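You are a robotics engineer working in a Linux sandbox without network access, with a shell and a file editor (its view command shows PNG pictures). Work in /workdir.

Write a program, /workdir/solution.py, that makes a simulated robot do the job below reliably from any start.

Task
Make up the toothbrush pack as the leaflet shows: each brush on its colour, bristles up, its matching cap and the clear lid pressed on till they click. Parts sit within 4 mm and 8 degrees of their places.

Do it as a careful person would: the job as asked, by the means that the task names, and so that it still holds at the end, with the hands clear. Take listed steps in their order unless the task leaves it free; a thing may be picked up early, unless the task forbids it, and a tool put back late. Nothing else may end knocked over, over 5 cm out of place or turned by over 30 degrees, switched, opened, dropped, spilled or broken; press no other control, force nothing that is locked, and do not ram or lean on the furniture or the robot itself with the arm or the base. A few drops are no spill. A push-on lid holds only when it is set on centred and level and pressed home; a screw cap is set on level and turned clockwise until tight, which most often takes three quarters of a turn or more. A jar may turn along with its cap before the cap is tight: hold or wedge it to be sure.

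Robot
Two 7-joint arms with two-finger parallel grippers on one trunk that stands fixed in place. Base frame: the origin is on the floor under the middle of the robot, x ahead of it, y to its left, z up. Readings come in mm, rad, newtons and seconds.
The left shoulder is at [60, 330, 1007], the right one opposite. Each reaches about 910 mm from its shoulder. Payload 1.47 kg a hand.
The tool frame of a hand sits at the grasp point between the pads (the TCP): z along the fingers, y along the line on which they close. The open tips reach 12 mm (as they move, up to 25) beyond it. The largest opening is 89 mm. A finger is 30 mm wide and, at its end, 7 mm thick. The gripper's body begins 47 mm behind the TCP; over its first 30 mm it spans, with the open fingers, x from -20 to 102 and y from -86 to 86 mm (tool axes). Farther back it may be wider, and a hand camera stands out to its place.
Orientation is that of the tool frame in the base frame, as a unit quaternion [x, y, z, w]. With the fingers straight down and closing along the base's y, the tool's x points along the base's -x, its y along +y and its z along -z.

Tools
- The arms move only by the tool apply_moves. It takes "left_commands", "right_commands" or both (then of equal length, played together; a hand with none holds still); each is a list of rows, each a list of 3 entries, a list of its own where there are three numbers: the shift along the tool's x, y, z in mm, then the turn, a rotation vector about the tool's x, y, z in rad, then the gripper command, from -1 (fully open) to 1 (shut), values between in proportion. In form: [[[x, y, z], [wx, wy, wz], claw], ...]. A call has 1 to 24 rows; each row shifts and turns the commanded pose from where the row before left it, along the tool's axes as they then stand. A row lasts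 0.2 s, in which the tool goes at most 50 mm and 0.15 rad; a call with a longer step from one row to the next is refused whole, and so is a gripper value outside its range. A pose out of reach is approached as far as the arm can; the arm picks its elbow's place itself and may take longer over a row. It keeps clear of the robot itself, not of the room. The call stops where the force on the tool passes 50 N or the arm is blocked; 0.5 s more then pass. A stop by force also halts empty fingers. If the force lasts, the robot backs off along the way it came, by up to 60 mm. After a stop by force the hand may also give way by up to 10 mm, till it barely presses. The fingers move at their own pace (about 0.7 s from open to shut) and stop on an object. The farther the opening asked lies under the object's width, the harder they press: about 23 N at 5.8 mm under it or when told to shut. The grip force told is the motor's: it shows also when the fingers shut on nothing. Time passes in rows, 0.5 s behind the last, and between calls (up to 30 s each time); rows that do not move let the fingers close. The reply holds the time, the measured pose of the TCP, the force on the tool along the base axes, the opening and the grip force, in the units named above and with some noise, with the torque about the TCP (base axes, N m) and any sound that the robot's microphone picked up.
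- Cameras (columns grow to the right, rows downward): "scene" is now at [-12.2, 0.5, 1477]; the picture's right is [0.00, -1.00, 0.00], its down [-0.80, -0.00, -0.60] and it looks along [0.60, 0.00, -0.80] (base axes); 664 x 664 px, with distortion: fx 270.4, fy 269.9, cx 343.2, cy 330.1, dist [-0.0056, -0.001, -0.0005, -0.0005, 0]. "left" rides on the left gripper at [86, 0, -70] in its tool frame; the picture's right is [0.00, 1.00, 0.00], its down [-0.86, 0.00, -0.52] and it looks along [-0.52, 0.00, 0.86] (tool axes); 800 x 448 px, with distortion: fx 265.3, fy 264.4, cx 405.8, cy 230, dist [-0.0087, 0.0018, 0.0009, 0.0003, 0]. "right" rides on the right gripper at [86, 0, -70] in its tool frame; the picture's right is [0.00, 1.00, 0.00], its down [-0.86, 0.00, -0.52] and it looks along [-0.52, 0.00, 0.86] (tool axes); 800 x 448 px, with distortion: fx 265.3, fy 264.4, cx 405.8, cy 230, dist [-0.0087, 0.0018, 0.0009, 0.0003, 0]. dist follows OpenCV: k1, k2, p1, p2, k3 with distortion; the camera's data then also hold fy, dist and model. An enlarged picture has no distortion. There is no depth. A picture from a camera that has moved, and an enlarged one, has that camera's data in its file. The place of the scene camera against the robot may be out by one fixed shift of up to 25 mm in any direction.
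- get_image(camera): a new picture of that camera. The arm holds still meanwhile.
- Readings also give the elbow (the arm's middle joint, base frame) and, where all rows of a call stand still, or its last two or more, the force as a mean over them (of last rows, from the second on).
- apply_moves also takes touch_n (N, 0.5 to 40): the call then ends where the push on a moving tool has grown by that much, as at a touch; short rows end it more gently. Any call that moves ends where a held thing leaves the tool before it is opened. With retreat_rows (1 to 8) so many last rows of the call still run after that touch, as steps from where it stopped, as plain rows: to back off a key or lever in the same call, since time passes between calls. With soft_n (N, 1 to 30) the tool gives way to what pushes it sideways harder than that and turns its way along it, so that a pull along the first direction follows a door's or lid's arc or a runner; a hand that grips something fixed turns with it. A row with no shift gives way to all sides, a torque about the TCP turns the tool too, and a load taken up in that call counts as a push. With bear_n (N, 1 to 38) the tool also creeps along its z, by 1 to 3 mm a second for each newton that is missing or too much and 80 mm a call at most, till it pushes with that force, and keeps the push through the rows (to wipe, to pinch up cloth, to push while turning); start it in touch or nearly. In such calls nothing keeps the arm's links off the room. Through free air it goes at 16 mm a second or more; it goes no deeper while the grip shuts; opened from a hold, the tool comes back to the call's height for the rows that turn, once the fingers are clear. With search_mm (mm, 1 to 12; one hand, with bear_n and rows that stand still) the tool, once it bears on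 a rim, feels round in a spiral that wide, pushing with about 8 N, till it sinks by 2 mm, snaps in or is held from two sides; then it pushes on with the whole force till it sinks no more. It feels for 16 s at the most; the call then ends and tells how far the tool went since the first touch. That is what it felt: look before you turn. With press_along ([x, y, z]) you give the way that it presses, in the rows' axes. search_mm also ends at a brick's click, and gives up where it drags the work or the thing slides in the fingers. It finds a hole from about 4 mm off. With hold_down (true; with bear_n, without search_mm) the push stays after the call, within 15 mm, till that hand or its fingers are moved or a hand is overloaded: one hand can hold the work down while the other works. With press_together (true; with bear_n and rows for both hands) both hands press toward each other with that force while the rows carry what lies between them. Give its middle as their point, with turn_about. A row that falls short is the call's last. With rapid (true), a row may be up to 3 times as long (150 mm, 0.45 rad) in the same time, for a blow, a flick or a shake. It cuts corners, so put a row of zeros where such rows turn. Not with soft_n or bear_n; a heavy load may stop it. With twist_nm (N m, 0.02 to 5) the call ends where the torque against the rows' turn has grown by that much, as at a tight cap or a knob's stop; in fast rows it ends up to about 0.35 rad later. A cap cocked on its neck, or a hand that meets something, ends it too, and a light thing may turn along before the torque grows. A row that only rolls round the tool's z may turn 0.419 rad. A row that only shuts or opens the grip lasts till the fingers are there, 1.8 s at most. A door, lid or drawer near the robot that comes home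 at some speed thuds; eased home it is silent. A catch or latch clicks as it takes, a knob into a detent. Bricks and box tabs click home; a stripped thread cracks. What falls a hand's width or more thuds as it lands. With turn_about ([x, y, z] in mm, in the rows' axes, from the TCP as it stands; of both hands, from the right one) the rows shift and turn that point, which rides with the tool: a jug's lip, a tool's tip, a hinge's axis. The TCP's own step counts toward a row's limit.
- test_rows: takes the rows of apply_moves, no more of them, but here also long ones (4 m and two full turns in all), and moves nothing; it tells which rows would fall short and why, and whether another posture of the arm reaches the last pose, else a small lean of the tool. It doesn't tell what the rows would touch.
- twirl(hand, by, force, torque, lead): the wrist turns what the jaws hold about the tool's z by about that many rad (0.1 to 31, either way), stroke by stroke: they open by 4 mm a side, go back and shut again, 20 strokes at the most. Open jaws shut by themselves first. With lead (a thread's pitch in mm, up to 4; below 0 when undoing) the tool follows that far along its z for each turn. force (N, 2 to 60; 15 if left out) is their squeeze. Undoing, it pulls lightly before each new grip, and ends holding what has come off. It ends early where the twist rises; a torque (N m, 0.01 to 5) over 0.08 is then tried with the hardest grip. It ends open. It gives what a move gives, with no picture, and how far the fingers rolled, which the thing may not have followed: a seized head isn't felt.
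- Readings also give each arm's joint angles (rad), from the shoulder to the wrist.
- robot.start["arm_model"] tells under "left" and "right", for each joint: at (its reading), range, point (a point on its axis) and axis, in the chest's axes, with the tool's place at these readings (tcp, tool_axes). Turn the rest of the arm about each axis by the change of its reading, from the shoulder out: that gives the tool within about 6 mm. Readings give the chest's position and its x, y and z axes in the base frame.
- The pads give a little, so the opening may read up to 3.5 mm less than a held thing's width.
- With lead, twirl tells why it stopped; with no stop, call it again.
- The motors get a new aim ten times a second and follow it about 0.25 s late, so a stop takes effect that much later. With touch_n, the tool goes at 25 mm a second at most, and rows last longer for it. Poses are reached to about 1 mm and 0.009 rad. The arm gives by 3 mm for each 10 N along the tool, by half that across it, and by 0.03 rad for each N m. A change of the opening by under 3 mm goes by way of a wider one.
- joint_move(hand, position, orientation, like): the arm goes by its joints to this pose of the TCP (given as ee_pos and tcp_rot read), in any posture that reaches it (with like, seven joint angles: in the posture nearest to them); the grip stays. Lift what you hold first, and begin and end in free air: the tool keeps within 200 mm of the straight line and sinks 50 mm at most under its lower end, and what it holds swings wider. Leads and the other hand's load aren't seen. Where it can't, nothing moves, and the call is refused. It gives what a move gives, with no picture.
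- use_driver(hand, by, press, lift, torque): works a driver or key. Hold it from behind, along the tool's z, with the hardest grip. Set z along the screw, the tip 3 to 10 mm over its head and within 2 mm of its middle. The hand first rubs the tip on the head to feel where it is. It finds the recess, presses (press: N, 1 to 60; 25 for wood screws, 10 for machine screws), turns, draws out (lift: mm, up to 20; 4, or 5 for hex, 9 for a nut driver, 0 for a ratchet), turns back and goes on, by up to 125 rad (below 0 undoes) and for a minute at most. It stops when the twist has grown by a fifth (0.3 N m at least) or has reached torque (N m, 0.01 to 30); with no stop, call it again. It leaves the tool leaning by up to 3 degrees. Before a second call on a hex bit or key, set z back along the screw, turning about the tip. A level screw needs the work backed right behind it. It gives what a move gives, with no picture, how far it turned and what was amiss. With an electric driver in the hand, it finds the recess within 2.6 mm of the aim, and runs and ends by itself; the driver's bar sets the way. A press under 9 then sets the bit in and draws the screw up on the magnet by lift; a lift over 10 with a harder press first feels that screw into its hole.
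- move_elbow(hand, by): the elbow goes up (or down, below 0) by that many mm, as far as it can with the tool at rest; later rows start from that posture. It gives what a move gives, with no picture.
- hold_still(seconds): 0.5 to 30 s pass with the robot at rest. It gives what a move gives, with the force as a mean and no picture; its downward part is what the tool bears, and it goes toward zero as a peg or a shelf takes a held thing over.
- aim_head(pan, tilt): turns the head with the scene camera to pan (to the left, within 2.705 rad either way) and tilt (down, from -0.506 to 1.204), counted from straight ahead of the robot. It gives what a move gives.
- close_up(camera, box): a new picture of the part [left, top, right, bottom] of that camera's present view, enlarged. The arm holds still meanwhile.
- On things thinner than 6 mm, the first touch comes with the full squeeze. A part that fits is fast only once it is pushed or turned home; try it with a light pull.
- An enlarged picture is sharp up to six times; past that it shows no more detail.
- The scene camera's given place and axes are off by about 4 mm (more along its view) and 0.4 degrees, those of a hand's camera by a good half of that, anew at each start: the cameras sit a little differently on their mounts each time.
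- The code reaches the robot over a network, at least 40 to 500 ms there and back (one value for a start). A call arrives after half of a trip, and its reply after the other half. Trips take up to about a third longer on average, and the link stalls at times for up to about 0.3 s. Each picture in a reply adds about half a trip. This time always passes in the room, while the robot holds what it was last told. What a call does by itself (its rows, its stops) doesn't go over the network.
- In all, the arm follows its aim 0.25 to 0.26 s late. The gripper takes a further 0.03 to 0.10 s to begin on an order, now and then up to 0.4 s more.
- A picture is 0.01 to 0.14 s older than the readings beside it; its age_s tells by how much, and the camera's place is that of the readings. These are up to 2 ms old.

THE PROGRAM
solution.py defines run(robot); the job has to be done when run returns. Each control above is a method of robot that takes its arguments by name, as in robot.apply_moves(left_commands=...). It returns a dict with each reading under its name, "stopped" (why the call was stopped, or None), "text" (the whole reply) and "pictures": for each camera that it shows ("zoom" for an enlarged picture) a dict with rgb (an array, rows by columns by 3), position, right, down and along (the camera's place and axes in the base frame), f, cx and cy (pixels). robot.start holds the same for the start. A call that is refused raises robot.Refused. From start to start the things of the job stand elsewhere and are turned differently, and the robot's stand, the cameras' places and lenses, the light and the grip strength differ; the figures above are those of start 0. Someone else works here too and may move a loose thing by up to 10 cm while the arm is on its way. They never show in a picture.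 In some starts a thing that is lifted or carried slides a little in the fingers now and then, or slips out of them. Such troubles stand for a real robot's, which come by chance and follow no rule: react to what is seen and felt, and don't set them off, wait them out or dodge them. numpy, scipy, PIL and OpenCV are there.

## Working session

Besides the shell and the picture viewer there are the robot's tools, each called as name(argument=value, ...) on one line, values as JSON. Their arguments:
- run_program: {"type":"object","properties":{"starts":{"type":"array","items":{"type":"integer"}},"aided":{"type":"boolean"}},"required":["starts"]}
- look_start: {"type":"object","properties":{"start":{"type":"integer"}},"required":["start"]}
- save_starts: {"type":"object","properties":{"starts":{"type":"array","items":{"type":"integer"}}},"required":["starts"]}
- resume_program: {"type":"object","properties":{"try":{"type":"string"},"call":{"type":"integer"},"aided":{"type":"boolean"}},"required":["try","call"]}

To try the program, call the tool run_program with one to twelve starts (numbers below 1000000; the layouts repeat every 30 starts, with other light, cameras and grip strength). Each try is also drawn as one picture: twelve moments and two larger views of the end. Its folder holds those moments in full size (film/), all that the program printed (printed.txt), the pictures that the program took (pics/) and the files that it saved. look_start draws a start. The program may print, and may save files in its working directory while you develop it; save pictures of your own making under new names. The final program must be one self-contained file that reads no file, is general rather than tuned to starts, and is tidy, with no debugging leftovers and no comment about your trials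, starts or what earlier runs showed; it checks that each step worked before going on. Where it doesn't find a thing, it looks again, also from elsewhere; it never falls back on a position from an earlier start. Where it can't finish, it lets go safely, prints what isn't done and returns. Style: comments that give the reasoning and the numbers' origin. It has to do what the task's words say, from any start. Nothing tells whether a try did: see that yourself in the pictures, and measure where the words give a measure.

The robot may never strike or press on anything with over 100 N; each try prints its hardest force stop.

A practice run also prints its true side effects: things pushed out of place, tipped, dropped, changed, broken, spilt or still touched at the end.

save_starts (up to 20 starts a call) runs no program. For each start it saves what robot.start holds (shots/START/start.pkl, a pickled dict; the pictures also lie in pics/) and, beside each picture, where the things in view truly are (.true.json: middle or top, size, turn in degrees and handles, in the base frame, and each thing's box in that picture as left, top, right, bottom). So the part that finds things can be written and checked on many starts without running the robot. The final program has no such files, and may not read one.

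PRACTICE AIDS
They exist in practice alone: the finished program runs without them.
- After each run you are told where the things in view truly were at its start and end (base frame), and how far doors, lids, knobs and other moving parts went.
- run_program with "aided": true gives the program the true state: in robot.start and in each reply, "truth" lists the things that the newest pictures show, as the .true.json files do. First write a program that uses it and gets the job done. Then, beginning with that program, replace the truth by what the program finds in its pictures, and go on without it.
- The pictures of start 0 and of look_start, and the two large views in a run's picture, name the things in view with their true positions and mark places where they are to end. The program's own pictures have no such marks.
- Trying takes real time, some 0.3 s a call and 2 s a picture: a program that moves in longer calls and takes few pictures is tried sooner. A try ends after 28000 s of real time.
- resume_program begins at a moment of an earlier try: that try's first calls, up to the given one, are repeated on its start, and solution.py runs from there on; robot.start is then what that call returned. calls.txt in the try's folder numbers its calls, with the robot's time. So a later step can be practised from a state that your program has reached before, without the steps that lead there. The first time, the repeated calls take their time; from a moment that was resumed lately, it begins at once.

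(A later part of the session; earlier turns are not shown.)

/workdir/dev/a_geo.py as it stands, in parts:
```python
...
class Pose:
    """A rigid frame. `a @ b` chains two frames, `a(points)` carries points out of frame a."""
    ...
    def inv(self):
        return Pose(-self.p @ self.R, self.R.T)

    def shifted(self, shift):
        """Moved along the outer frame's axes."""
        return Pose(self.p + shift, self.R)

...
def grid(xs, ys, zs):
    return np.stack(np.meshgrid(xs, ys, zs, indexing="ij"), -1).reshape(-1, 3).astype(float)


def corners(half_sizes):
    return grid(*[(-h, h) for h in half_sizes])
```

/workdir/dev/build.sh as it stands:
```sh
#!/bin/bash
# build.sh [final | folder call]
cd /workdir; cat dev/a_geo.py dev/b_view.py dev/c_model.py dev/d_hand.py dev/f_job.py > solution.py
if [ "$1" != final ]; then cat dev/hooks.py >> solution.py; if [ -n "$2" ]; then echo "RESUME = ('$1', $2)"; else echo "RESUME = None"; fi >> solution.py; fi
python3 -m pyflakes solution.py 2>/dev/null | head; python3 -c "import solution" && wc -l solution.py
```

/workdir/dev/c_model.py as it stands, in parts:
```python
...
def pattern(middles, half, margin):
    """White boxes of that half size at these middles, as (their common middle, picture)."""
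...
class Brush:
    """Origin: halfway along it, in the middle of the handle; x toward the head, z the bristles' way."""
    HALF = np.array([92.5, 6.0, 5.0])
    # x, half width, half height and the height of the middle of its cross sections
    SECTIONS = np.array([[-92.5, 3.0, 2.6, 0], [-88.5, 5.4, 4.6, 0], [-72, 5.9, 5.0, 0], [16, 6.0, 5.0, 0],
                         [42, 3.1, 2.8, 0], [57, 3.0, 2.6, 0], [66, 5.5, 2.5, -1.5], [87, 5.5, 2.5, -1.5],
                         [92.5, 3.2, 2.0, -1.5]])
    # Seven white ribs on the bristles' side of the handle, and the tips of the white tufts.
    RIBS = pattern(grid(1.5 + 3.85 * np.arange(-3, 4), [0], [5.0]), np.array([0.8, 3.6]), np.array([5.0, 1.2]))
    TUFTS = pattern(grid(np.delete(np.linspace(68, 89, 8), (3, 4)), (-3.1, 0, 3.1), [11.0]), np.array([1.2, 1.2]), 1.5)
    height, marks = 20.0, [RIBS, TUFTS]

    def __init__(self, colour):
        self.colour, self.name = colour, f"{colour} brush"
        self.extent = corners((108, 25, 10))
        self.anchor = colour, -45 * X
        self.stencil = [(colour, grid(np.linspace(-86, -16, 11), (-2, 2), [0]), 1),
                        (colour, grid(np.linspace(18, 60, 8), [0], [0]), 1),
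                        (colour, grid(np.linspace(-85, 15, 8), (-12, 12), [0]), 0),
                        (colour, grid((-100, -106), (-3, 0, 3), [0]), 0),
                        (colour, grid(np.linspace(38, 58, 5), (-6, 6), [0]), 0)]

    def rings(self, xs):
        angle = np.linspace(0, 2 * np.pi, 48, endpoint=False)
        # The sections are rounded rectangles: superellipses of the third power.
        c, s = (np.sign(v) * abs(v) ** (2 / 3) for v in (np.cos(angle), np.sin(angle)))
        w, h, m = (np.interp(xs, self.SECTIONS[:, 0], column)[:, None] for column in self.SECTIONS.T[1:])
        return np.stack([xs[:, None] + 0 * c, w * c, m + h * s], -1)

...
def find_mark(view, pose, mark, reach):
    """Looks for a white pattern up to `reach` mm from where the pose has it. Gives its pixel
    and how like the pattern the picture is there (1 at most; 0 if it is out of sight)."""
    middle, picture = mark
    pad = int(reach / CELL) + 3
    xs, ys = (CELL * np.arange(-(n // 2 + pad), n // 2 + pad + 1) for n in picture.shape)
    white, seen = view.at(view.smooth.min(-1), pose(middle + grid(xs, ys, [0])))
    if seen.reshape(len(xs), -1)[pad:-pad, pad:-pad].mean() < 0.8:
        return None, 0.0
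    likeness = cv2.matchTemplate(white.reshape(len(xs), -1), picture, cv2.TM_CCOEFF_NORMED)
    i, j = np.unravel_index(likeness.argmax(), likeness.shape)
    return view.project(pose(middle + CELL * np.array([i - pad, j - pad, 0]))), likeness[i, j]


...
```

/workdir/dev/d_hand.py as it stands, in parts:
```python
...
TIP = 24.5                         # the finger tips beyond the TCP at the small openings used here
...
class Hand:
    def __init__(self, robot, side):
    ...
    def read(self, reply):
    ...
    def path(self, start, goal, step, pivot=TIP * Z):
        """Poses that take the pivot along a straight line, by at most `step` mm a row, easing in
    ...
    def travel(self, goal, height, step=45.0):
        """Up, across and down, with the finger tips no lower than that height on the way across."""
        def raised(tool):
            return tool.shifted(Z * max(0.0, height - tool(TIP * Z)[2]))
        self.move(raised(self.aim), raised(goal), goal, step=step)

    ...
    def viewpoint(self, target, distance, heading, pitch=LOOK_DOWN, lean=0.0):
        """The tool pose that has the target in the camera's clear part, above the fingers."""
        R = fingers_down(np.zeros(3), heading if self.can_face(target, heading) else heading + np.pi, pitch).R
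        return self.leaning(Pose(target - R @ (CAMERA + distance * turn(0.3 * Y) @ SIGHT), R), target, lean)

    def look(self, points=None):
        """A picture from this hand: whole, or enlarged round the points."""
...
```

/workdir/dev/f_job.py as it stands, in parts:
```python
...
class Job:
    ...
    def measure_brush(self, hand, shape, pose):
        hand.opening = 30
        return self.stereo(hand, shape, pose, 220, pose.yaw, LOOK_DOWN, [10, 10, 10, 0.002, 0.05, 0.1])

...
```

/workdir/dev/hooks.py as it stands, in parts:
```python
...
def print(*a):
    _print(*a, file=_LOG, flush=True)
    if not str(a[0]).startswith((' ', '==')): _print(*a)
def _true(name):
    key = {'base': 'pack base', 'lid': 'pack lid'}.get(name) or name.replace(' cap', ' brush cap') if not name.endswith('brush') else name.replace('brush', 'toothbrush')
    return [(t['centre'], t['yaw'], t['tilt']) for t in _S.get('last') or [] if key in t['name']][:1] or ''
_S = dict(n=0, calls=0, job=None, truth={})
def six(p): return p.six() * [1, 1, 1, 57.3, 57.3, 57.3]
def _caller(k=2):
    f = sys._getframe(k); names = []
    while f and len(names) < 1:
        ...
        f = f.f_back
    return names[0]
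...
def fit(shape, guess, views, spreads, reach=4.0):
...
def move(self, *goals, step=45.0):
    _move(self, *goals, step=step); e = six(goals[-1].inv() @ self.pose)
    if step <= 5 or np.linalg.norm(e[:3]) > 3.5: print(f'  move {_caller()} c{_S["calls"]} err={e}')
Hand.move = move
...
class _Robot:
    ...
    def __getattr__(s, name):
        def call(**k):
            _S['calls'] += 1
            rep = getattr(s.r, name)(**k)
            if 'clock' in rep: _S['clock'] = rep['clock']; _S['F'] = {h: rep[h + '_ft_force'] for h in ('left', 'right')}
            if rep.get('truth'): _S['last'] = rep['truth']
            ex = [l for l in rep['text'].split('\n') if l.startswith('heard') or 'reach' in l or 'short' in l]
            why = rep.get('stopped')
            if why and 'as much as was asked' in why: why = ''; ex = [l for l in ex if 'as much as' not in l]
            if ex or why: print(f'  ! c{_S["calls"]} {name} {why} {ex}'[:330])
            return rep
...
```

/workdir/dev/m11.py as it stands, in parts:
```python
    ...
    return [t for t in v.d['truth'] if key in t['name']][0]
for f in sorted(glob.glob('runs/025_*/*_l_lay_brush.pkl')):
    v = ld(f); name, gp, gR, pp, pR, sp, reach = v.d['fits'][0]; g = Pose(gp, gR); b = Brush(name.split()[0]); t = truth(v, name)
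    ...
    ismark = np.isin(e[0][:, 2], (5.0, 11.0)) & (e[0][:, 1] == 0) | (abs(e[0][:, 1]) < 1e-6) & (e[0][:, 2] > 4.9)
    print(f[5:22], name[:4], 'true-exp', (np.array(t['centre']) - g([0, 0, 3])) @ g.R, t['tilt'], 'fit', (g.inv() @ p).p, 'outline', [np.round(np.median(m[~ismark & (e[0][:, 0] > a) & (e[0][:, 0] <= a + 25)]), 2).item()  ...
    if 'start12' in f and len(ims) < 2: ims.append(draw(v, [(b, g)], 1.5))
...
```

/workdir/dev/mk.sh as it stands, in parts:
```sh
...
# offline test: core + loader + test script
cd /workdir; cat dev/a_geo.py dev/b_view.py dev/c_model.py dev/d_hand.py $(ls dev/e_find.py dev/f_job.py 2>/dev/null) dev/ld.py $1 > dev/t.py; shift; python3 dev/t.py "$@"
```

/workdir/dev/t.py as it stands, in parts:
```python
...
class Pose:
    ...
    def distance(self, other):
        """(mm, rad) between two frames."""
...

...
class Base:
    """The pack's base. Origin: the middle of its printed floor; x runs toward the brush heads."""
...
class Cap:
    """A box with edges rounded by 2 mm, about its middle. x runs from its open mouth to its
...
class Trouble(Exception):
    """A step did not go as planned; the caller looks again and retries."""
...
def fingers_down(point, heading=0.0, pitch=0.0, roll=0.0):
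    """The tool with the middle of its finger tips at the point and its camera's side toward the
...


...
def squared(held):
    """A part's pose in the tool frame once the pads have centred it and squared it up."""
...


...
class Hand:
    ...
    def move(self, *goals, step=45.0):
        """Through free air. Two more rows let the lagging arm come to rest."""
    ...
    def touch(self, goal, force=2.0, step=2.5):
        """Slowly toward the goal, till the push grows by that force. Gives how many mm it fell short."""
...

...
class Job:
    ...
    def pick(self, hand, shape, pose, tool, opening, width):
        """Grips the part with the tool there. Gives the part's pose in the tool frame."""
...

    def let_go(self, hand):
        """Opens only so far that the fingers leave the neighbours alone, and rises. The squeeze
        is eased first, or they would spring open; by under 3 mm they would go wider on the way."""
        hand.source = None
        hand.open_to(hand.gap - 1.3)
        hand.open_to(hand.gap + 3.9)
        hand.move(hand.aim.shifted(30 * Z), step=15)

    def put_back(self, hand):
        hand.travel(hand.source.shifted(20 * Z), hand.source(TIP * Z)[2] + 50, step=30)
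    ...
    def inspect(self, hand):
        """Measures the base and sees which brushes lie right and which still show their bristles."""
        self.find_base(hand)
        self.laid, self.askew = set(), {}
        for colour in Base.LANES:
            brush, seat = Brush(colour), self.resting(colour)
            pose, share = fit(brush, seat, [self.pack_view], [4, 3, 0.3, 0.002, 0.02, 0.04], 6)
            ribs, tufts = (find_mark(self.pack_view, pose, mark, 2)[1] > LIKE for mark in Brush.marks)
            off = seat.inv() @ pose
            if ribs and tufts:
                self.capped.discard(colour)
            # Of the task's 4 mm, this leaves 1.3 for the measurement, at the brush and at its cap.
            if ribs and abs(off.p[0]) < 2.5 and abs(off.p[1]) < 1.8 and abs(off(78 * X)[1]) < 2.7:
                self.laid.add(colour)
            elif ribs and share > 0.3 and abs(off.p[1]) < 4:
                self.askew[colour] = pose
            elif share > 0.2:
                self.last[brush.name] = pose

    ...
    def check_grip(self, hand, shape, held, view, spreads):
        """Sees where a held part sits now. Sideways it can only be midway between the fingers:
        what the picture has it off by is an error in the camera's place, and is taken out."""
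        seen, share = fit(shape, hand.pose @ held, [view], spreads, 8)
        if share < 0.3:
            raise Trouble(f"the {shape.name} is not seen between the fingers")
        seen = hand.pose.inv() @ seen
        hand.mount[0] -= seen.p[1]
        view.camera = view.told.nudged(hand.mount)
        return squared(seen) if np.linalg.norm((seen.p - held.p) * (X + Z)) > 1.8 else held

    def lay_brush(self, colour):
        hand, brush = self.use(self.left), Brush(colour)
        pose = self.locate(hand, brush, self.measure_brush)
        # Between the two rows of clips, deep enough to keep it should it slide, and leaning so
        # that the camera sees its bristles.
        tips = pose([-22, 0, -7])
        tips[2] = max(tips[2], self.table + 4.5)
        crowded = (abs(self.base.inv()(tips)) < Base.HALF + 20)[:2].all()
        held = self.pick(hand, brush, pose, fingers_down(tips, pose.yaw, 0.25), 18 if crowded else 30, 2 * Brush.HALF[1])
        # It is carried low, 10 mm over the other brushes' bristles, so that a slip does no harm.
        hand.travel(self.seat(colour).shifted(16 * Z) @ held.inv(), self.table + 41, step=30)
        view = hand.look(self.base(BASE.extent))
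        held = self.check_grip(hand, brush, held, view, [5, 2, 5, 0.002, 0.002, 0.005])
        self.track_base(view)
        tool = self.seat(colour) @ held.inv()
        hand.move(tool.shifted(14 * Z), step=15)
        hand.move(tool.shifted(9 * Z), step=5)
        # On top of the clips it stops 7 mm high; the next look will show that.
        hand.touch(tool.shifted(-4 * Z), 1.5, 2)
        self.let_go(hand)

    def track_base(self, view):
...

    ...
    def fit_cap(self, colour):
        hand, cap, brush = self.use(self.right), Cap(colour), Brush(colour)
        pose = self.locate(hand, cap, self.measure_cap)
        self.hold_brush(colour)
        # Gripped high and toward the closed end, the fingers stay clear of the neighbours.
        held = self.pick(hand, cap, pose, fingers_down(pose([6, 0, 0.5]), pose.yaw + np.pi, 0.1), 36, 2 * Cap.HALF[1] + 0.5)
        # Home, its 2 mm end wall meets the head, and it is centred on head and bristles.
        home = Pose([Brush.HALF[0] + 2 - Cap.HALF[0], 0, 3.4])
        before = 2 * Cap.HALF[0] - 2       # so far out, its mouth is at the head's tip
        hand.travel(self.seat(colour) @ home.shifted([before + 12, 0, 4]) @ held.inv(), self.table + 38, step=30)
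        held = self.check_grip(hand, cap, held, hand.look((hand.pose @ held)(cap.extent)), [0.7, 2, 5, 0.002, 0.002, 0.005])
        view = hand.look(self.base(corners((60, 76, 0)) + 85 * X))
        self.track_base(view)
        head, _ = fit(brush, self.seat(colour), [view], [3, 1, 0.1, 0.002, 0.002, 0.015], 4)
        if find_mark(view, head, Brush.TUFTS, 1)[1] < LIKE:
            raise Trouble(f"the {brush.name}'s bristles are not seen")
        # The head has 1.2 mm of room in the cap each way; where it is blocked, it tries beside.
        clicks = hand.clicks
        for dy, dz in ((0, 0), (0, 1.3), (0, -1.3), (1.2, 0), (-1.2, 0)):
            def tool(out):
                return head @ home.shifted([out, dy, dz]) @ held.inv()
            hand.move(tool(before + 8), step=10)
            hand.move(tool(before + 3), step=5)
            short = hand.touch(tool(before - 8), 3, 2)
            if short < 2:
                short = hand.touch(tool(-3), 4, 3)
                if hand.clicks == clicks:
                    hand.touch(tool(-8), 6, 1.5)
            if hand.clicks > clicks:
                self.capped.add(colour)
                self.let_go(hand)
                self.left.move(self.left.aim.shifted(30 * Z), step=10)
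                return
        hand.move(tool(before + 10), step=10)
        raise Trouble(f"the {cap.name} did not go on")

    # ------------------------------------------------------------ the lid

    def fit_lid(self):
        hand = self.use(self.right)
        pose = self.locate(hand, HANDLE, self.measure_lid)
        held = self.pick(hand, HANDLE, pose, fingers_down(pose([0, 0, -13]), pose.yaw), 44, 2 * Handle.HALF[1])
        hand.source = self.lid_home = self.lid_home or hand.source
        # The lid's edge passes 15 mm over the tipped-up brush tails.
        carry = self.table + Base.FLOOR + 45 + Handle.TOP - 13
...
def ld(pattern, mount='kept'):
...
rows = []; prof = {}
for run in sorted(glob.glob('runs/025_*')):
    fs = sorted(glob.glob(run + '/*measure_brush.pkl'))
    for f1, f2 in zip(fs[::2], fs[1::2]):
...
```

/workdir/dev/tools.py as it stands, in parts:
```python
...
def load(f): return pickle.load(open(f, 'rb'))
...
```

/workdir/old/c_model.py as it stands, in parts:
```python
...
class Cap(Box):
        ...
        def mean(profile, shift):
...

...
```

View /workdir/m1.png

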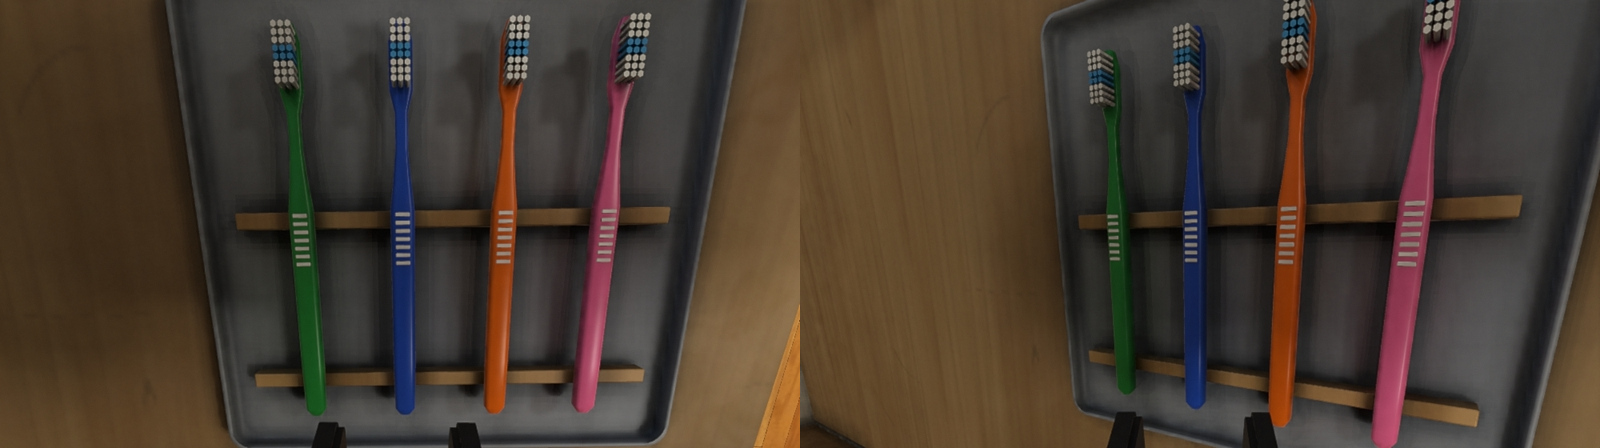

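```bash
cd /workdir && cat > dev/ed.py <<'EOF'
H, J, M, V, K = 'dev/d_hand.py', 'dev/f_job.py', 'dev/c_model.py', 'dev/b_view.py', 'dev/hooks.py'
def sub(f, a, b):
    s = open(f).read(); assert s.count(a) == 1, (f, s.count(a), a); open(f, 'w').write(s.replace(a, b))
def between(f, a, b, new):
    s = open(f).read(); i = s.index(a); j = s.index(b, i); open(f, 'w').write(s[:i] + new + s[j:])
EOF
python3 - <<'EOF'
import sys; sys.path.insert(0, 'dev')
from ed import *
between(M, "    HALF = np.array([92.5, 6.0, 5.0])", "    def __init__(self, colour):", '''    HALF = np.array([92.5, 6.0, 4.0])
    # x, half width and half height of its cross sections, up to the head
    SECTIONS = np.array([[-92.5, 3.0, 2.2], [-88.5, 5.2, 3.6], [-80, 5.65, 3.9], [0, 6.0, 4.0], [14, 5.9, 4.0],
                         [38, 3.1, 2.4], [46, 2.8, 2.0], [58, 2.8, 2.0], [68, 5.0, 2.0]])
    # Seven white ribs on the bristles' side of the handle, and the tips of the white tufts.
    RIBS = pattern(grid(1.75 + 3.85 * np.arange(-3, 4), [0], [4.4]), np.array([0.8, 3.6]), np.array([5.0, 1.2]))
    TUFTS = pattern(grid(78.2 + 3 * np.array([-3.5, -2.5, -1.5, 1.5, 2.5, 3.5]), (-3.1, 0, 3.1), [11.5]), np.array([1.2, 1.2]), 1.5)
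    height, marks = 19.0, [RIBS, TUFTS]

''')
sub(M, """        w, h, m = (np.interp(xs, self.SECTIONS[:, 0], column)[:, None] for column in self.SECTIONS.T[1:])
        return np.stack([xs[:, None] + 0 * c, w * c, m + h * s], -1)""", """        w, h = (np.interp(xs, self.SECTIONS[:, 0], column)[:, None] for column in self.SECTIONS.T[1:])
        return np.stack([xs[:, None] + 0 * c, w * c, h * s], -1)""")
sub(M, """[pad:-pad, pad:-pad].mean() < 0.8:
        return None, 0.0
""", """[pad:-pad, pad:-pad].mean() < 0.55:
        return None, 0.0
    white[~seen] = white[seen].mean()
""")
EOF
cat > dev/m13.py <<'EOF'
for f in sorted(glob.glob('runs/025_*/*_l_lay_brush.pkl')):
    v = ld(f); name, gp, gR, pp, pR, sp, reach = v.d['fits'][0]; g = Pose(gp, gR).shifted(0.6 * Z); b = Brush(name.split()[0])
    t = [t for t in v.d['truth'] if name.replace('brush', 'toothbrush') in t['name']][0]
    p, s = fit(b, g, [v], [5, 2, 5, .002, .002, .005], 8); q, s2 = fit(b, g, [v], [5, 2, 5, .002, .1, .005], 8)
    print(f[5:22], name[:4], 'true-exp', (np.array(t['centre']) - g([0, 0, 4])) @ g.R, t['tilt'], 'fit', (g.inv() @ p).p, round(s, 2), 'free', six(g.inv() @ q)[[0, 2, 4]], [round(float(find_mark(v, p, m, 1)[1]), 2) for m in b.marks])
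for run in sorted(glob.glob('runs/025_*'))[:2]:
    fs = sorted(glob.glob(run + '/*measure_brush.pkl'))
    for f1, f2 in zip(fs[::2], fs[1::2]):
        vs = [ld(f1), ld(f2)]; name, gp, gR, pp, pR, sp, reach = vs[1].d['fits'][0]; b = Brush(name.split()[0])
        p, s = fit(b, Pose(gp, gR), vs, sp, reach); print(p.p, np.degrees(np.arcsin(-p.R[2, 0])).round(2), round(s, 2))
EOF
dev/mk.sh dev/m13.py
cat > solution.py <<'EOF'
EOF
cat dev/a_geo.py dev/b_view.py dev/c_model.py dev/d_hand.py > solution.py; cat >> solution.py <<'EOF'
import pickle
def run(robot):
    robot.start.update(robot.hold_still(seconds=0.5))
    s0 = pickle.load(open('/workdir/shots/12/start.pkl', 'rb'))
    for k in ('pictures', 'arm_model'): robot.start[k] = s0[k]
    h = Hand(robot, 'right'); h.opening = 89; ims = []
    c = np.array([650, 44, 750.])
    for hd, pt, t in ((np.pi / 2, 0.95, c + [0, -100, 0]), (0.3, 0.9, c + [-70, 0, 0])):
        tool = h.viewpoint(t, 230, hd, pt); h.travel(tool.shifted(Z * max(0, 815 - tool(TIP * Z)[2])), 850)
        ims.append(h.look(t + corners((80, 80, 30))).rgb)
    for hd, t in ((np.pi / 2, c),):
        tool = h.viewpoint(t, 260, hd, 0.3); h.travel(tool, 850); ims.append(h.look(t + corners((90, 120, 30))).rgb)
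    print([t for t in robot.get_image(camera='right')['truth'] if 'lid' in t['name'] or 'blue' in t['name']])
    cv2.imwrite('exp.png', np.vstack(ims)[..., ::-1])
EOF
```

```text
025_start11/017_l blue true-exp [ 0.16 -0.21  0.5 ] 90 fit [-0.1   0.48  0.49] 0.72 free [-0.03  1.26  1.2 ] [0.93, 0.65]
025_start11/021_l pink true-exp [-0.18  0.2  -0.  ] 89 fit [0.07 0.16 0.75] 0.66 free [0.16 1.11 0.5 ] [0.81, 0.62]
025_start11/025_l gree true-exp [ 0.26 -0.33 -0.33] 90 fit [ 0.61 -0.09  0.17] 0.66 free [ 0.33 -0.85 -2.17] [0.92, 0.65]
025_start11/029_l oran true-exp [ 0.59 -0.02  0.42] 90 fit [0.24 0.06 0.38] 0.67 free [0.34 0.72 1.12] [0.93, 0.63]
025_start12/017_l blue true-exp [-0.83  0.33 -0.5 ] 90 fit [-0.37 -0.04 -0.82] 0.71 free [-0.34 -0.93  0.18] [0.94, 0.75]
025_start12/021_l pink true-exp [-0.19 -0.42  0.29] 90 fit [-0.02 -0.54  0.12] 0.65 free [0.2  1.07 1.51] [0.85, 0.73]
025_start12/025_l gree true-exp [-0.51  0.29  0.11] 90 fit [-0.28  0.09 -0.08] 0.64 free [-0.01  1.63  2.68] [0.93, 0.75]
025_start12/029_l oran true-exp [-0.67 -0.36 -0.43] 90 fit [-0.41  0.08  0.03] 0.7 free [-0.22  0.56  1.12] [0.93, 0.71]
025_start13/017_l blue true-exp [ 0.15 -0.11 -0.01] 90 fit [-0.42  0.43 -0.05] 0.68 free [-0.43 -0.49 -0.28] [0.94, 0.71]
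025_start13/021_l pink true-exp [-0.31  0.36  0.77] 90 fit [-0.43  0.1   0.77] 0.59 free [-0.44  0.9   0.47] [0.82, 0.66]
025_start13/025_l gree true-exp [-0.05  0.5  -0.18] 91 fit [-0.61  0.12 -0.84] 0.64 free [-0.73 -0.62  0.4 ] [0.92, 0.72]
025_start13/029_l oran true-exp [0.3  0.26 0.44] 90 fit [ 0.09 -0.31  0.14] 0.65 free [ 0.09 -0.08 -0.16] [0.95, 0.67]
025_start14/017_l blue true-exp [-0.27  0.33 -0.28] 90 fit [-0.45 -0.28 -0.27] 0.68 free [-0.31  0.57  1.64] [0.95, 0.67]
025_start14/021_l pink true-exp [-0.46 -0.2   0.2 ] 89 fit [-0.36 -0.11  0.13] 0.61 free [-0.17  1.01  1.34] [0.81, 0.69]
025_start14/025_l gree true-exp [-0.03  0.29  1.26] 90 fit [0.13 0.31 1.07] 0.53 free [ 0.1   0.68 -0.33] [0.94, 0.66]
025_start14/029_l oran true-exp [0.08 0.49 0.11] 90 fit [-0.13 -0.05 -0.07] 0.69 free [-0.    1.06  2.16] [0.94, 0.67]
[690.43 287.42 759.13] -0.03 0.84
[592.7  311.16 759.05] 0.34 0.92
[738.43 276.01 759.21] 0.15 0.85
[641.14 299.43 759.56] 0.26 0.92
[711.61 346.1  759.97] 0.26 0.71
[611.9  339.72 759.47] 0.18 0.9
[762.24 349.3  759.42] 0.07 0.79
[662.22 342.68 759.41] 0.11 0.86
```

resume_program(try="025_start12", call=266, aided=true)

```text
start 12: the program ran to its end; ended at 612 s after 8 calls; force stops 0; side effects: none; picture: runs/026_start12/film.png
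truly, at the start (base frame, mm): toothbrush pack base middle [687.0, 17.0, 750.0], turned 6.0 degrees; blue toothbrush middle [712.0, 346.0, 763.0], turned -176.0 degrees; pink toothbrush middle [612.0, 340.0, 763.0], turned -176.0 degrees; green toothbrush middle [762.0, 349.0, 763.0], turned -176.0 degrees; orange toothbrush middle [662.0, 343.0, 763.0], turned -176.0 degrees; blue brush cap middle [658.0, -167.0, 754.0], turned 180.0 degrees; pink brush cap middle [758.0, -167.0, 754.0], turned 180.0 degrees; green brush cap middle [608.0, -167.0, 754.0], turned 180.0 degrees; orange brush cap middle [708.0, -167.0, 754.0], turned 180.0 degrees; pack lid middle [683.0, -284.0, 769.0], turned 0.0 degrees; toothbrush tray middle [687.0, 343.0, 747.0], turned -86.0 degrees
truly, at the end (base frame, mm): toothbrush pack base middle [650.0, 44.0, 750.0], turned -91.0 degrees; blue toothbrush middle [604.0, 44.0, 762.0], turned 179.0 degrees; pink toothbrush middle [634.0, 44.0, 762.0], turned 179.0 degrees; green toothbrush middle [665.0, 44.0, 762.0], turned 179.0 degrees; orange toothbrush middle [696.0, 43.0, 762.0], turned 179.0 degrees; blue brush cap middle [602.0, -34.0, 756.0], turned 179.0 degrees; pink brush cap middle [633.0, -33.0, 756.0], turned 179.0 degrees; green brush cap middle [664.0, -34.0, 756.0], turned 179.0 degrees; orange brush cap middle [695.0, -35.0, 756.0], turned 179.0 degrees; pack lid middle [650.0, 44.0, 771.0], turned 89.0 degrees; cap tray middle [683.0, -247.0, 747.0], turned -90.0 degrees; toothbrush pack leaflet middle [975.0, -44.0, 873.0], turned -89.0 degrees; toothbrush tray middle [687.0, 343.0, 747.0], turned -86.0 degrees
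[{'name': 'blue toothbrush', 'centre': [604.0, 44.0, 762.0], 'size': [12.0, 16.0, 185.0], 'yaw': 179.0, 'tilt': 96, 'foot_top_z': [745.0, 779.0]}, {'name': 'blue brush cap', 'centre': [602.0, -34.0, 756.0], 'size': [16.0, 20.0, 36.0], 'yaw': 179.0, 'tilt': 96, 'foot_top_z': [744.0, 767.0]}, {'name': 'pack lid', 'centre': [650.0, 44.0, 771.0], 'size': [207.0, 139.0, 50.0], 'yaw': 89.0, 'tilt': 0, 'foot_top_z': [746.0, 796.0]}]
```

View /workdir/runs/026_start12/exp.png

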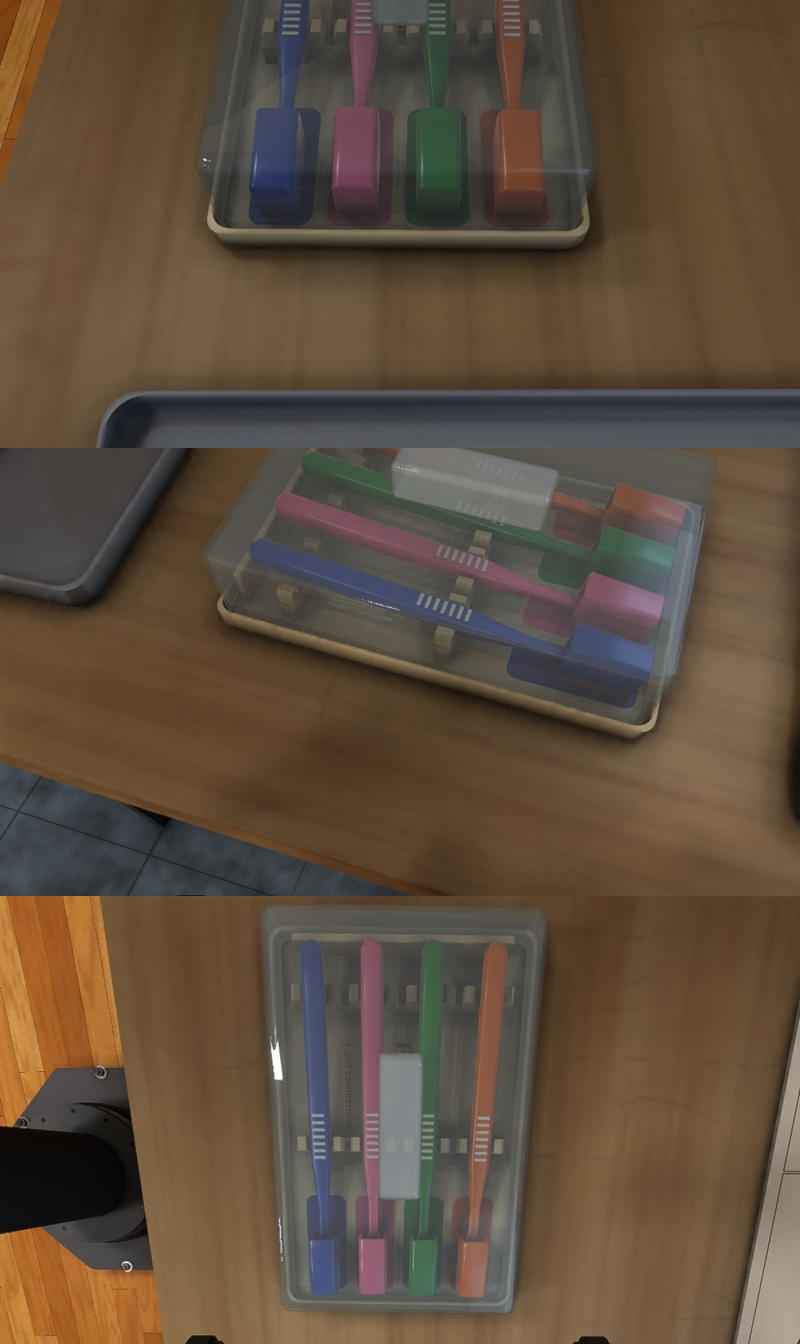

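```bash
cd /workdir && python3 - <<'EOF'
import sys; sys.path.insert(0, 'dev')
from ed import *
sub(J, "self.laid, self.askew = set(), {}", "passed, self.laid, self.askew = self.laid, set(), {}")
between(J, "            # Of the task's 4 mm, this leaves", "                self.laid.add(colour)", '''            # The task allows 4 mm, at the brush and at its cap. One that has passed gets a little
            # more than a new one, or the measurement's noise would have it fail by turns.
            limit = 2.9 if colour in passed else 2.2
            if ribs and abs(off.p[0]) < limit and abs(off.p[1]) < 1.8 and abs(off(78 * X)[1]) < limit:
''')
sub(J, "        return squared(seen) if np.linalg.norm((seen.p - held.p) * (X + Z)) > 1.8 else held", """        shift, angle = held.distance(squared(seen))
        return squared(seen) if shift > 2 or angle > 0.06 else held""")
between(J, "        # Between the two rows of clips, deep enough", "        # It is carried low", '''        # Between the two rows of clips. If it lies raised, on rails or clips, the grip is deep enough
        # to keep it should it slide, and leans so that the camera sees its bristles.
        depth, pitch = (7, 0.25) if pose.p[2] > self.table + 15 else (3, 0)
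        tips = pose([-22, 0, -depth])
        crowded = (abs(self.base.inv()(tips)) < Base.HALF + 20)[:2].all()
        held = self.pick(hand, brush, pose, fingers_down(tips, pose.yaw, pitch), 18 if crowded else 30, 2 * Brush.HALF[1])
''')
sub(J, "[5, 2, 5, 0.002, 0.002, 0.005])\n        self.track_base(view)\n        tool", "[5, 2, 5, 0.002, 0.1, 0.005])\n        self.track_base(view)\n        tool")
sub(J, "Cap.HALF[0], 0, 3.4])", "Cap.HALF[0], 0, 4.4])")
sub(J, "home.shifted([before + 12, 0, 4]) @ held.inv(), self.table + 38, step=30)", "home.shifted([before + 12, 0, 7]) @ held.inv(), self.table + 43, step=30)")
sub(J, "[0.7, 2, 5, 0.002, 0.002, 0.005])", "[0.02, 2, 5, 0.002, 0.002, 0.005])")
between(J, "        # The head has 1.2 mm", "            hand.move(tool(before + 3), step=5)", '''
        def tool(out, dy=0.0, dz=0.0):
            return head @ home.shifted([out, dy, dz]) @ held.inv()

        # The picture hardly shows how far it has slid down; set on the base's rim, it is felt.
        hand.move(tool(before + 6, 0, 3), step=10)
        if hand.touch(tool(before + 6, 0, -7), 1.5, 1.5) < 1:
            raise Trouble(f"the {cap.name} was not felt on the base's rim")
        cap_pose = hand.pose @ held
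        held = hand.pose.inv() @ cap_pose.shifted(Z * (self.table + Base.FLOOR + Base.RIM + Cap.HALF[2] - cap_pose.p[2]))
        # The head has 1.2 mm of room in the cap each way; where it is blocked, it tries beside.
        clicks = hand.clicks
        for beside in ((0, 0), (0, 1.2), (1.1, 0), (-1.1, 0), (0, -1.0)):
            hand.move(tool(before + 7, *beside), step=5)
''')
s = open(J).read()
a = s.index("            hand.move(tool(before + 3), step=5)"); b = s.index("    # ------------------------------------------------------------ the lid")
s = s[:a] + '''            hand.move(tool(before + 3, *beside), step=5)
            if hand.touch(tool(before - 8, *beside), 3, 2) < 2.5:
                hand.touch(tool(-3, *beside), 4, 3)
                if hand.clicks == clicks:
                    hand.touch(tool(-8, *beside), 6, 1.5)
            if hand.clicks > clicks:
                self.capped.add(colour)
                self.let_go(hand, 15 * self.base.R[:, 0] + 25 * Z)
                self.left.move(self.left.aim.shifted(30 * Z), step=10)
                return
        hand.move(tool(before + 10), step=10)
        raise Trouble(f"the {cap.name} did not go on")

''' + s[b:]
open(J, 'w').write(s)
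sub(J, "def let_go(self, hand):", "def let_go(self, hand, retreat=30 * Z):")
sub(J, "hand.move(hand.aim.shifted(30 * Z), step=15)\n\n    def put_back", "hand.move(hand.aim.shifted(retreat), step=15)\n\n    def put_back")
sub(J, """        clicks = hand.clicks
        # At most it stands on the rim; any higher and it is on the parts, which must not be crushed.
        if 3 < hand.touch(tool.shifted(-4 * Z), 1.5, 2) < 4 + Base.RIM + 2:""", """        clicks = hand.clicks
        # At most it stands on the rim; any higher and it is on the parts, which must not be crushed.
        # The touch is slow, lest the lid click before it is home.
        if hand.touch(tool.shifted(8 * Z), 1.5, 2) < 1.5 and hand.touch(tool.shifted(-4 * Z), 1.2, 0.7) > 2:""")
sub(K, "    if step <= 5 or np.linalg.norm(e[:3]) > 3.5: print(f'  move {_caller()} c{_S[\"calls\"]} err={e}')",
 "    if step <= 5 or np.linalg.norm(e[:3]) > 4.5: print(f'  move {_caller()} c{_S[\"calls\"]} err={e}', _S['q'][self.side] if np.linalg.norm(e[:3]) > 7 else '')")
sub(K, "_S['F'] = {", "_S['q'] = {h: rep[h + '_joint angles'] for h in ('left', 'right')}; _S['F'] = {")
EOF
dev/build.sh
```

```text
1259 solution.py
```

run_program(starts=[15,16,17,18,19,20], aided=true)

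```text
start 15: the program ran to its end; ended at 780 s after 346 calls; force stops 0; side effects: none; picture: runs/027_start15/film.png
truly, at the start (base frame, mm): toothbrush pack base middle [620.0, 110.0, 750.0], turned 78.0 degrees; blue toothbrush middle [709.0, 402.0, 763.0], turned -177.0 degrees; pink toothbrush middle [609.0, 397.0, 763.0], turned -177.0 degrees; green toothbrush middle [759.0, 405.0, 763.0], turned -177.0 degrees; orange toothbrush middle [659.0, 400.0, 763.0], turned -177.0 degrees; blue brush cap middle [659.0, -114.0, 754.0], turned 172.0 degrees; pink brush cap middle [758.0, -129.0, 754.0], turned 172.0 degrees; green brush cap middle [610.0, -107.0, 754.0], turned 172.0 degrees; orange brush cap middle [709.0, -121.0, 754.0], turned 172.0 degrees; pack lid middle [667.0, -234.0, 769.0], turned -8.0 degrees; toothbrush tray middle [684.0, 399.0, 747.0], turned -87.0 degrees
truly, at the end (base frame, mm): toothbrush pack base middle [648.0, 105.0, 750.0], turned -88.0 degrees; blue toothbrush middle [602.0, 102.0, 762.0], turned -178.0 degrees; pink toothbrush middle [633.0, 105.0, 762.0], turned -178.0 degrees; green toothbrush middle [664.0, 105.0, 762.0], turned -178.0 degrees; orange toothbrush middle [695.0, 106.0, 762.0], turned -178.0 degrees; blue brush cap middle [604.0, 24.0, 756.0], turned -178.0 degrees; pink brush cap middle [635.0, 27.0, 756.0], turned -178.0 degrees; green brush cap middle [666.0, 27.0, 756.0], turned -178.0 degrees; orange brush cap middle [697.0, 28.0, 756.0], turned -178.0 degrees; pack lid middle [670.0, -236.0, 769.0], turned -8.0 degrees; toothbrush tray middle [684.0, 399.0, 747.0], turned -87.0 degrees; cap tray middle [672.0, -197.0, 747.0], turned -98.0 degrees
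Trouble: the fingers shut to 0.1 mm at the green cap
Trouble: a finger landed on something at the green cap
Trouble: the right hand was stopped: out of reach
Trouble: the right hand was stopped: out of reach
Trouble: the right hand was stopped: out of reach
Not done: the lid
calls 346 pictures 66 clock 779.9 real 642

start 16: the program ran to its end; ended at 557 s after 217 calls; force stops 0; side effects: none; picture: runs/027_start16/film.png
truly, at the start (base frame, mm): toothbrush pack base middle [701.0, -20.0, 750.0], turned -85.0 degrees; blue toothbrush middle [710.0, 250.0, 763.0], turned 168.0 degrees; pink toothbrush middle [613.0, 271.0, 763.0], turned 168.0 degrees; green toothbrush middle [759.0, 240.0, 763.0], turned 168.0 degrees; orange toothbrush middle [661.0, 261.0, 763.0], turned 168.0 degrees; blue brush cap middle [658.0, -217.0, 754.0], turned 180.0 degrees; pink brush cap middle [758.0, -217.0, 754.0], turned 180.0 degrees; green brush cap middle [608.0, -217.0, 754.0], turned 180.0 degrees; orange brush cap middle [708.0, -217.0, 754.0], turned 180.0 degrees; pack lid middle [683.0, -334.0, 769.0], turned 0.0 degrees; cap tray middle [683.0, -297.0, 747.0], turned -90.0 degrees; toothbrush tray middle [686.0, 254.0, 747.0], turned -102.0 degrees
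truly, at the end (base frame, mm): toothbrush pack base middle [646.0, -30.0, 750.0], turned -90.0 degrees; blue toothbrush middle [600.0, -29.0, 761.0], turned -180.0 degrees; pink toothbrush middle [631.0, -30.0, 761.0], turned -180.0 degrees; green toothbrush middle [662.0, -29.0, 761.0], turned -180.0 degrees; orange toothbrush middle [693.0, -30.0, 761.0], turned -180.0 degrees; blue brush cap middle [633.0, -235.0, 754.0], turned 179.0 degrees; pink brush cap middle [758.0, -217.0, 754.0], turned 180.0 degrees; green brush cap middle [607.0, -218.0, 754.0], turned -180.0 degrees; orange brush cap middle [708.0, -217.0, 754.0], turned 180.0 degrees; pack lid middle [683.0, -334.0, 769.0], turned 0.0 degrees; cap tray middle [683.0, -297.0, 747.0], turned -90.0 degrees; toothbrush tray middle [686.0, 254.0, 747.0], turned -102.0 degrees
Trouble: a finger landed on something at the blue cap
Trouble: a finger landed on something at the blue cap
Trouble: a finger landed on something at the blue cap
Trouble: a finger landed on something at the blue cap
Trouble: a finger landed on something at the blue cap
Not done: the blue cap, the pink cap, the green cap, the orange cap, the lid
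calls 217 pictures 46 clock 556.4 real 364

start 17: the program ran to its end; ended at 760 s after 304 calls; force stops 0; side effects: none; picture: runs/027_start17/film.png
truly, at the start (base frame, mm): toothbrush pack base middle [694.0, -50.0, 750.0], turned 114.0 degrees; blue toothbrush middle [728.0, 229.0, 763.0], turned -179.0 degrees; pink toothbrush middle [628.0, 228.0, 763.0], turned -179.0 degrees; green toothbrush middle [778.0, 230.0, 763.0], turned -179.0 degrees; orange toothbrush middle [678.0, 229.0, 763.0], turned -179.0 degrees; blue brush cap middle [708.0, -267.0, 754.0], turned 180.0 degrees; pink brush cap middle [808.0, -267.0, 754.0], turned 180.0 degrees; green brush cap middle [658.0, -267.0, 754.0], turned 180.0 degrees; orange brush cap middle [758.0, -267.0, 754.0], turned 180.0 degrees; pack lid middle [733.0, -384.0, 769.0], turned 0.0 degrees
truly, at the end (base frame, mm): toothbrush pack base middle [648.0, -59.0, 750.0], turned -90.0 degrees; blue toothbrush middle [601.0, -59.0, 762.0], turned -180.0 degrees; pink toothbrush middle [632.0, -58.0, 762.0], turned -180.0 degrees; green toothbrush middle [663.0, -60.0, 762.0], turned -180.0 degrees; orange toothbrush middle [694.0, -59.0, 762.0], turned -180.0 degrees; blue brush cap middle [601.0, -137.0, 756.0], turned -180.0 degrees; pink brush cap middle [632.0, -136.0, 756.0], turned 180.0 degrees; green brush cap middle [663.0, -137.0, 756.0], turned -180.0 degrees; orange brush cap middle [694.0, -137.0, 756.0], turned -180.0 degrees; pack lid middle [648.0, -59.0, 769.0], turned 90.0 degrees; cap tray middle [733.0, -347.0, 747.0], turned -90.0 degrees; toothbrush tray middle [704.0, 228.0, 747.0], turned -89.0 degrees
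Trouble: the left hand was stopped: out of reach
Trouble: the lid did not click; it stood 3.2 mm high
The pack is made up.
calls 304 pictures 54 clock 760.1 real 587

start 18: the program ran to its end; ended at 791 s after 362 calls; force stops 0; side effects: none; picture: runs/027_start18/film.png
truly, at the start (base frame, mm): toothbrush pack base middle [694.0, -30.0, 750.0], turned 71.0 degrees; blue toothbrush middle [719.0, 286.0, 763.0], turned 169.0 degrees; pink toothbrush middle [620.0, 305.0, 763.0], turned 169.0 degrees; green toothbrush middle [768.0, 277.0, 763.0], turned 169.0 degrees; orange toothbrush middle [669.0, 296.0, 763.0], turned 169.0 degrees; blue brush cap middle [658.0, -217.0, 754.0], turned 180.0 degrees; pink brush cap middle [758.0, -217.0, 754.0], turned 180.0 degrees; green brush cap middle [608.0, -217.0, 754.0], turned 180.0 degrees; orange brush cap middle [708.0, -217.0, 754.0], turned 180.0 degrees; pack lid middle [683.0, -334.0, 769.0], turned 0.0 degrees; toothbrush tray middle [694.0, 290.0, 747.0], turned -101.0 degrees; cap tray middle [683.0, -297.0, 747.0], turned -90.0 degrees
truly, at the end (base frame, mm): toothbrush pack base middle [649.0, -2.0, 750.0], turned -89.0 degrees; blue toothbrush middle [603.0, -4.0, 762.0], turned -179.0 degrees; pink toothbrush middle [633.0, -4.0, 762.0], turned -179.0 degrees; green toothbrush middle [664.0, -3.0, 762.0], turned -179.0 degrees; orange toothbrush middle [695.0, -1.0, 762.0], turned -179.0 degrees; blue brush cap middle [604.0, -81.0, 756.0], turned -179.0 degrees; pink brush cap middle [634.0, -82.0, 756.0], turned -179.0 degrees; green brush cap middle [665.0, -81.0, 756.0], turned -179.0 degrees; orange brush cap middle [696.0, -79.0, 756.0], turned -179.0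 degrees; pack lid middle [652.0, -3.0, 772.0], turned 91.0 degrees; cap tray middle [683.0, -297.0, 747.0], turned -90.0 degrees; toothbrush tray middle [694.0, 290.0, 747.0], turned -101.0 degrees
Trouble: the lid did not click; it stood 3.7 mm high
Trouble: the lid is nowhere to be seen
Trouble: the lid is nowhere to be seen
Trouble: the lid is nowhere to be seen
Trouble: the lid is nowhere to be seen
Not done: the lid
calls 362 pictures 93 clock 791.2 real 630

start 19: the program ran to its end; ended at 672 s after 319 calls; force stops 0; side effects: none; picture: runs/027_start19/film.png
truly, at the start (base frame, mm): toothbrush pack base middle [637.0, -19.0, 750.0], turned -180.0 degrees; blue toothbrush middle [706.0, 295.0, 763.0], turned 166.0 degrees; pink toothbrush middle [609.0, 319.0, 763.0], turned 166.0 degrees; green toothbrush middle [754.0, 282.0, 763.0], turned 166.0 degrees; orange toothbrush middle [657.0, 307.0, 763.0], turned 166.0 degrees; blue brush cap middle [658.0, -217.0, 754.0], turned 180.0 degrees; pink brush cap middle [758.0, -217.0, 754.0], turned 180.0 degrees; green brush cap middle [608.0, -217.0, 754.0], turned 180.0 degrees; orange brush cap middle [708.0, -217.0, 754.0], turned 180.0 degrees; pack lid middle [683.0, -334.0, 769.0], turned 0.0 degrees; cap tray middle [683.0, -297.0, 747.0], turned -90.0 degrees; toothbrush tray middle [681.0, 299.0, 747.0], turned -104.0 degrees
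truly, at the end (base frame, mm): toothbrush pack base middle [654.0, -9.0, 750.0], turned -90.0 degrees; blue toothbrush middle [608.0, -10.0, 762.0], turned 180.0 degrees; pink toothbrush middle [639.0, -10.0, 762.0], turned 180.0 degrees; green toothbrush middle [670.0, -11.0, 762.0], turned 180.0 degrees; orange toothbrush middle [701.0, -9.0, 762.0], turned 180.0 degrees; blue brush cap middle [607.0, -88.0, 756.0], turned 180.0 degrees; pink brush cap middle [638.0, -88.0, 756.0], turned 180.0 degrees; green brush cap middle [669.0, -89.0, 756.0], turned 180.0 degrees; orange brush cap middle [700.0, -87.0, 756.0], turned 180.0 degrees; pack lid middle [654.0, -9.0, 769.0], turned 90.0 degrees; toothbrush tray middle [681.0, 299.0, 747.0], turned -104.0 degrees; cap tray middle [683.0, -297.0, 747.0], turned -90.0 degrees
Trouble: the fingers shut to 0.0 mm at the green cap
Trouble: the lid did not click; it stood 3.4 mm high
The pack is made up.
calls 319 pictures 59 clock 672.2 real 529

start 20: the program ran to its end; ended at 594 s after 273 calls; force stops 0; side effects: none; picture: runs/027_start20/film.png
truly, at the start (base frame, mm): toothbrush pack base middle [657.0, 31.0, 750.0], turned 30.0 degrees; blue toothbrush middle [684.0, 321.0, 763.0], turned -167.0 degrees; pink toothbrush middle [586.0, 299.0, 763.0], turned -167.0 degrees; green toothbrush middle [732.0, 333.0, 763.0], turned -167.0 degrees; orange toothbrush middle [635.0, 310.0, 763.0], turned -167.0 degrees; blue brush cap middle [658.0, -167.0, 754.0], turned 180.0 degrees; pink brush cap middle [758.0, -167.0, 754.0], turned 180.0 degrees; green brush cap middle [608.0, -167.0, 754.0], turned 180.0 degrees; orange brush cap middle [708.0, -167.0, 754.0], turned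 180.0 degrees; pack lid middle [683.0, -284.0, 769.0], turned 0.0 degrees; toothbrush tray middle [660.0, 314.0, 747.0], turned -77.0 degrees
truly, at the end (base frame, mm): toothbrush pack base middle [648.0, 25.0, 750.0], turned -91.0 degrees; blue toothbrush middle [601.0, 25.0, 762.0], turned 179.0 degrees; pink toothbrush middle [632.0, 26.0, 762.0], turned 179.0 degrees; green toothbrush middle [663.0, 26.0, 762.0], turned 179.0 degrees; orange toothbrush middle [694.0, 26.0, 762.0], turned 179.0 degrees; blue brush cap middle [600.0, -52.0, 756.0], turned 179.0 degrees; pink brush cap middle [631.0, -51.0, 756.0], turned 179.0 degrees; green brush cap middle [661.0, -51.0, 756.0], turned 179.0 degrees; orange brush cap middle [692.0, -52.0, 756.0], turned 179.0 degrees; pack lid middle [648.0, 25.0, 769.0], turned 89.0 degrees; toothbrush tray middle [660.0, 314.0, 747.0], turned -77.0 degrees; cap tray middle [683.0, -247.0, 747.0], turned -90.0 degrees
The pack is made up.
calls 273 pictures 52 clock 594.1 real 447
```

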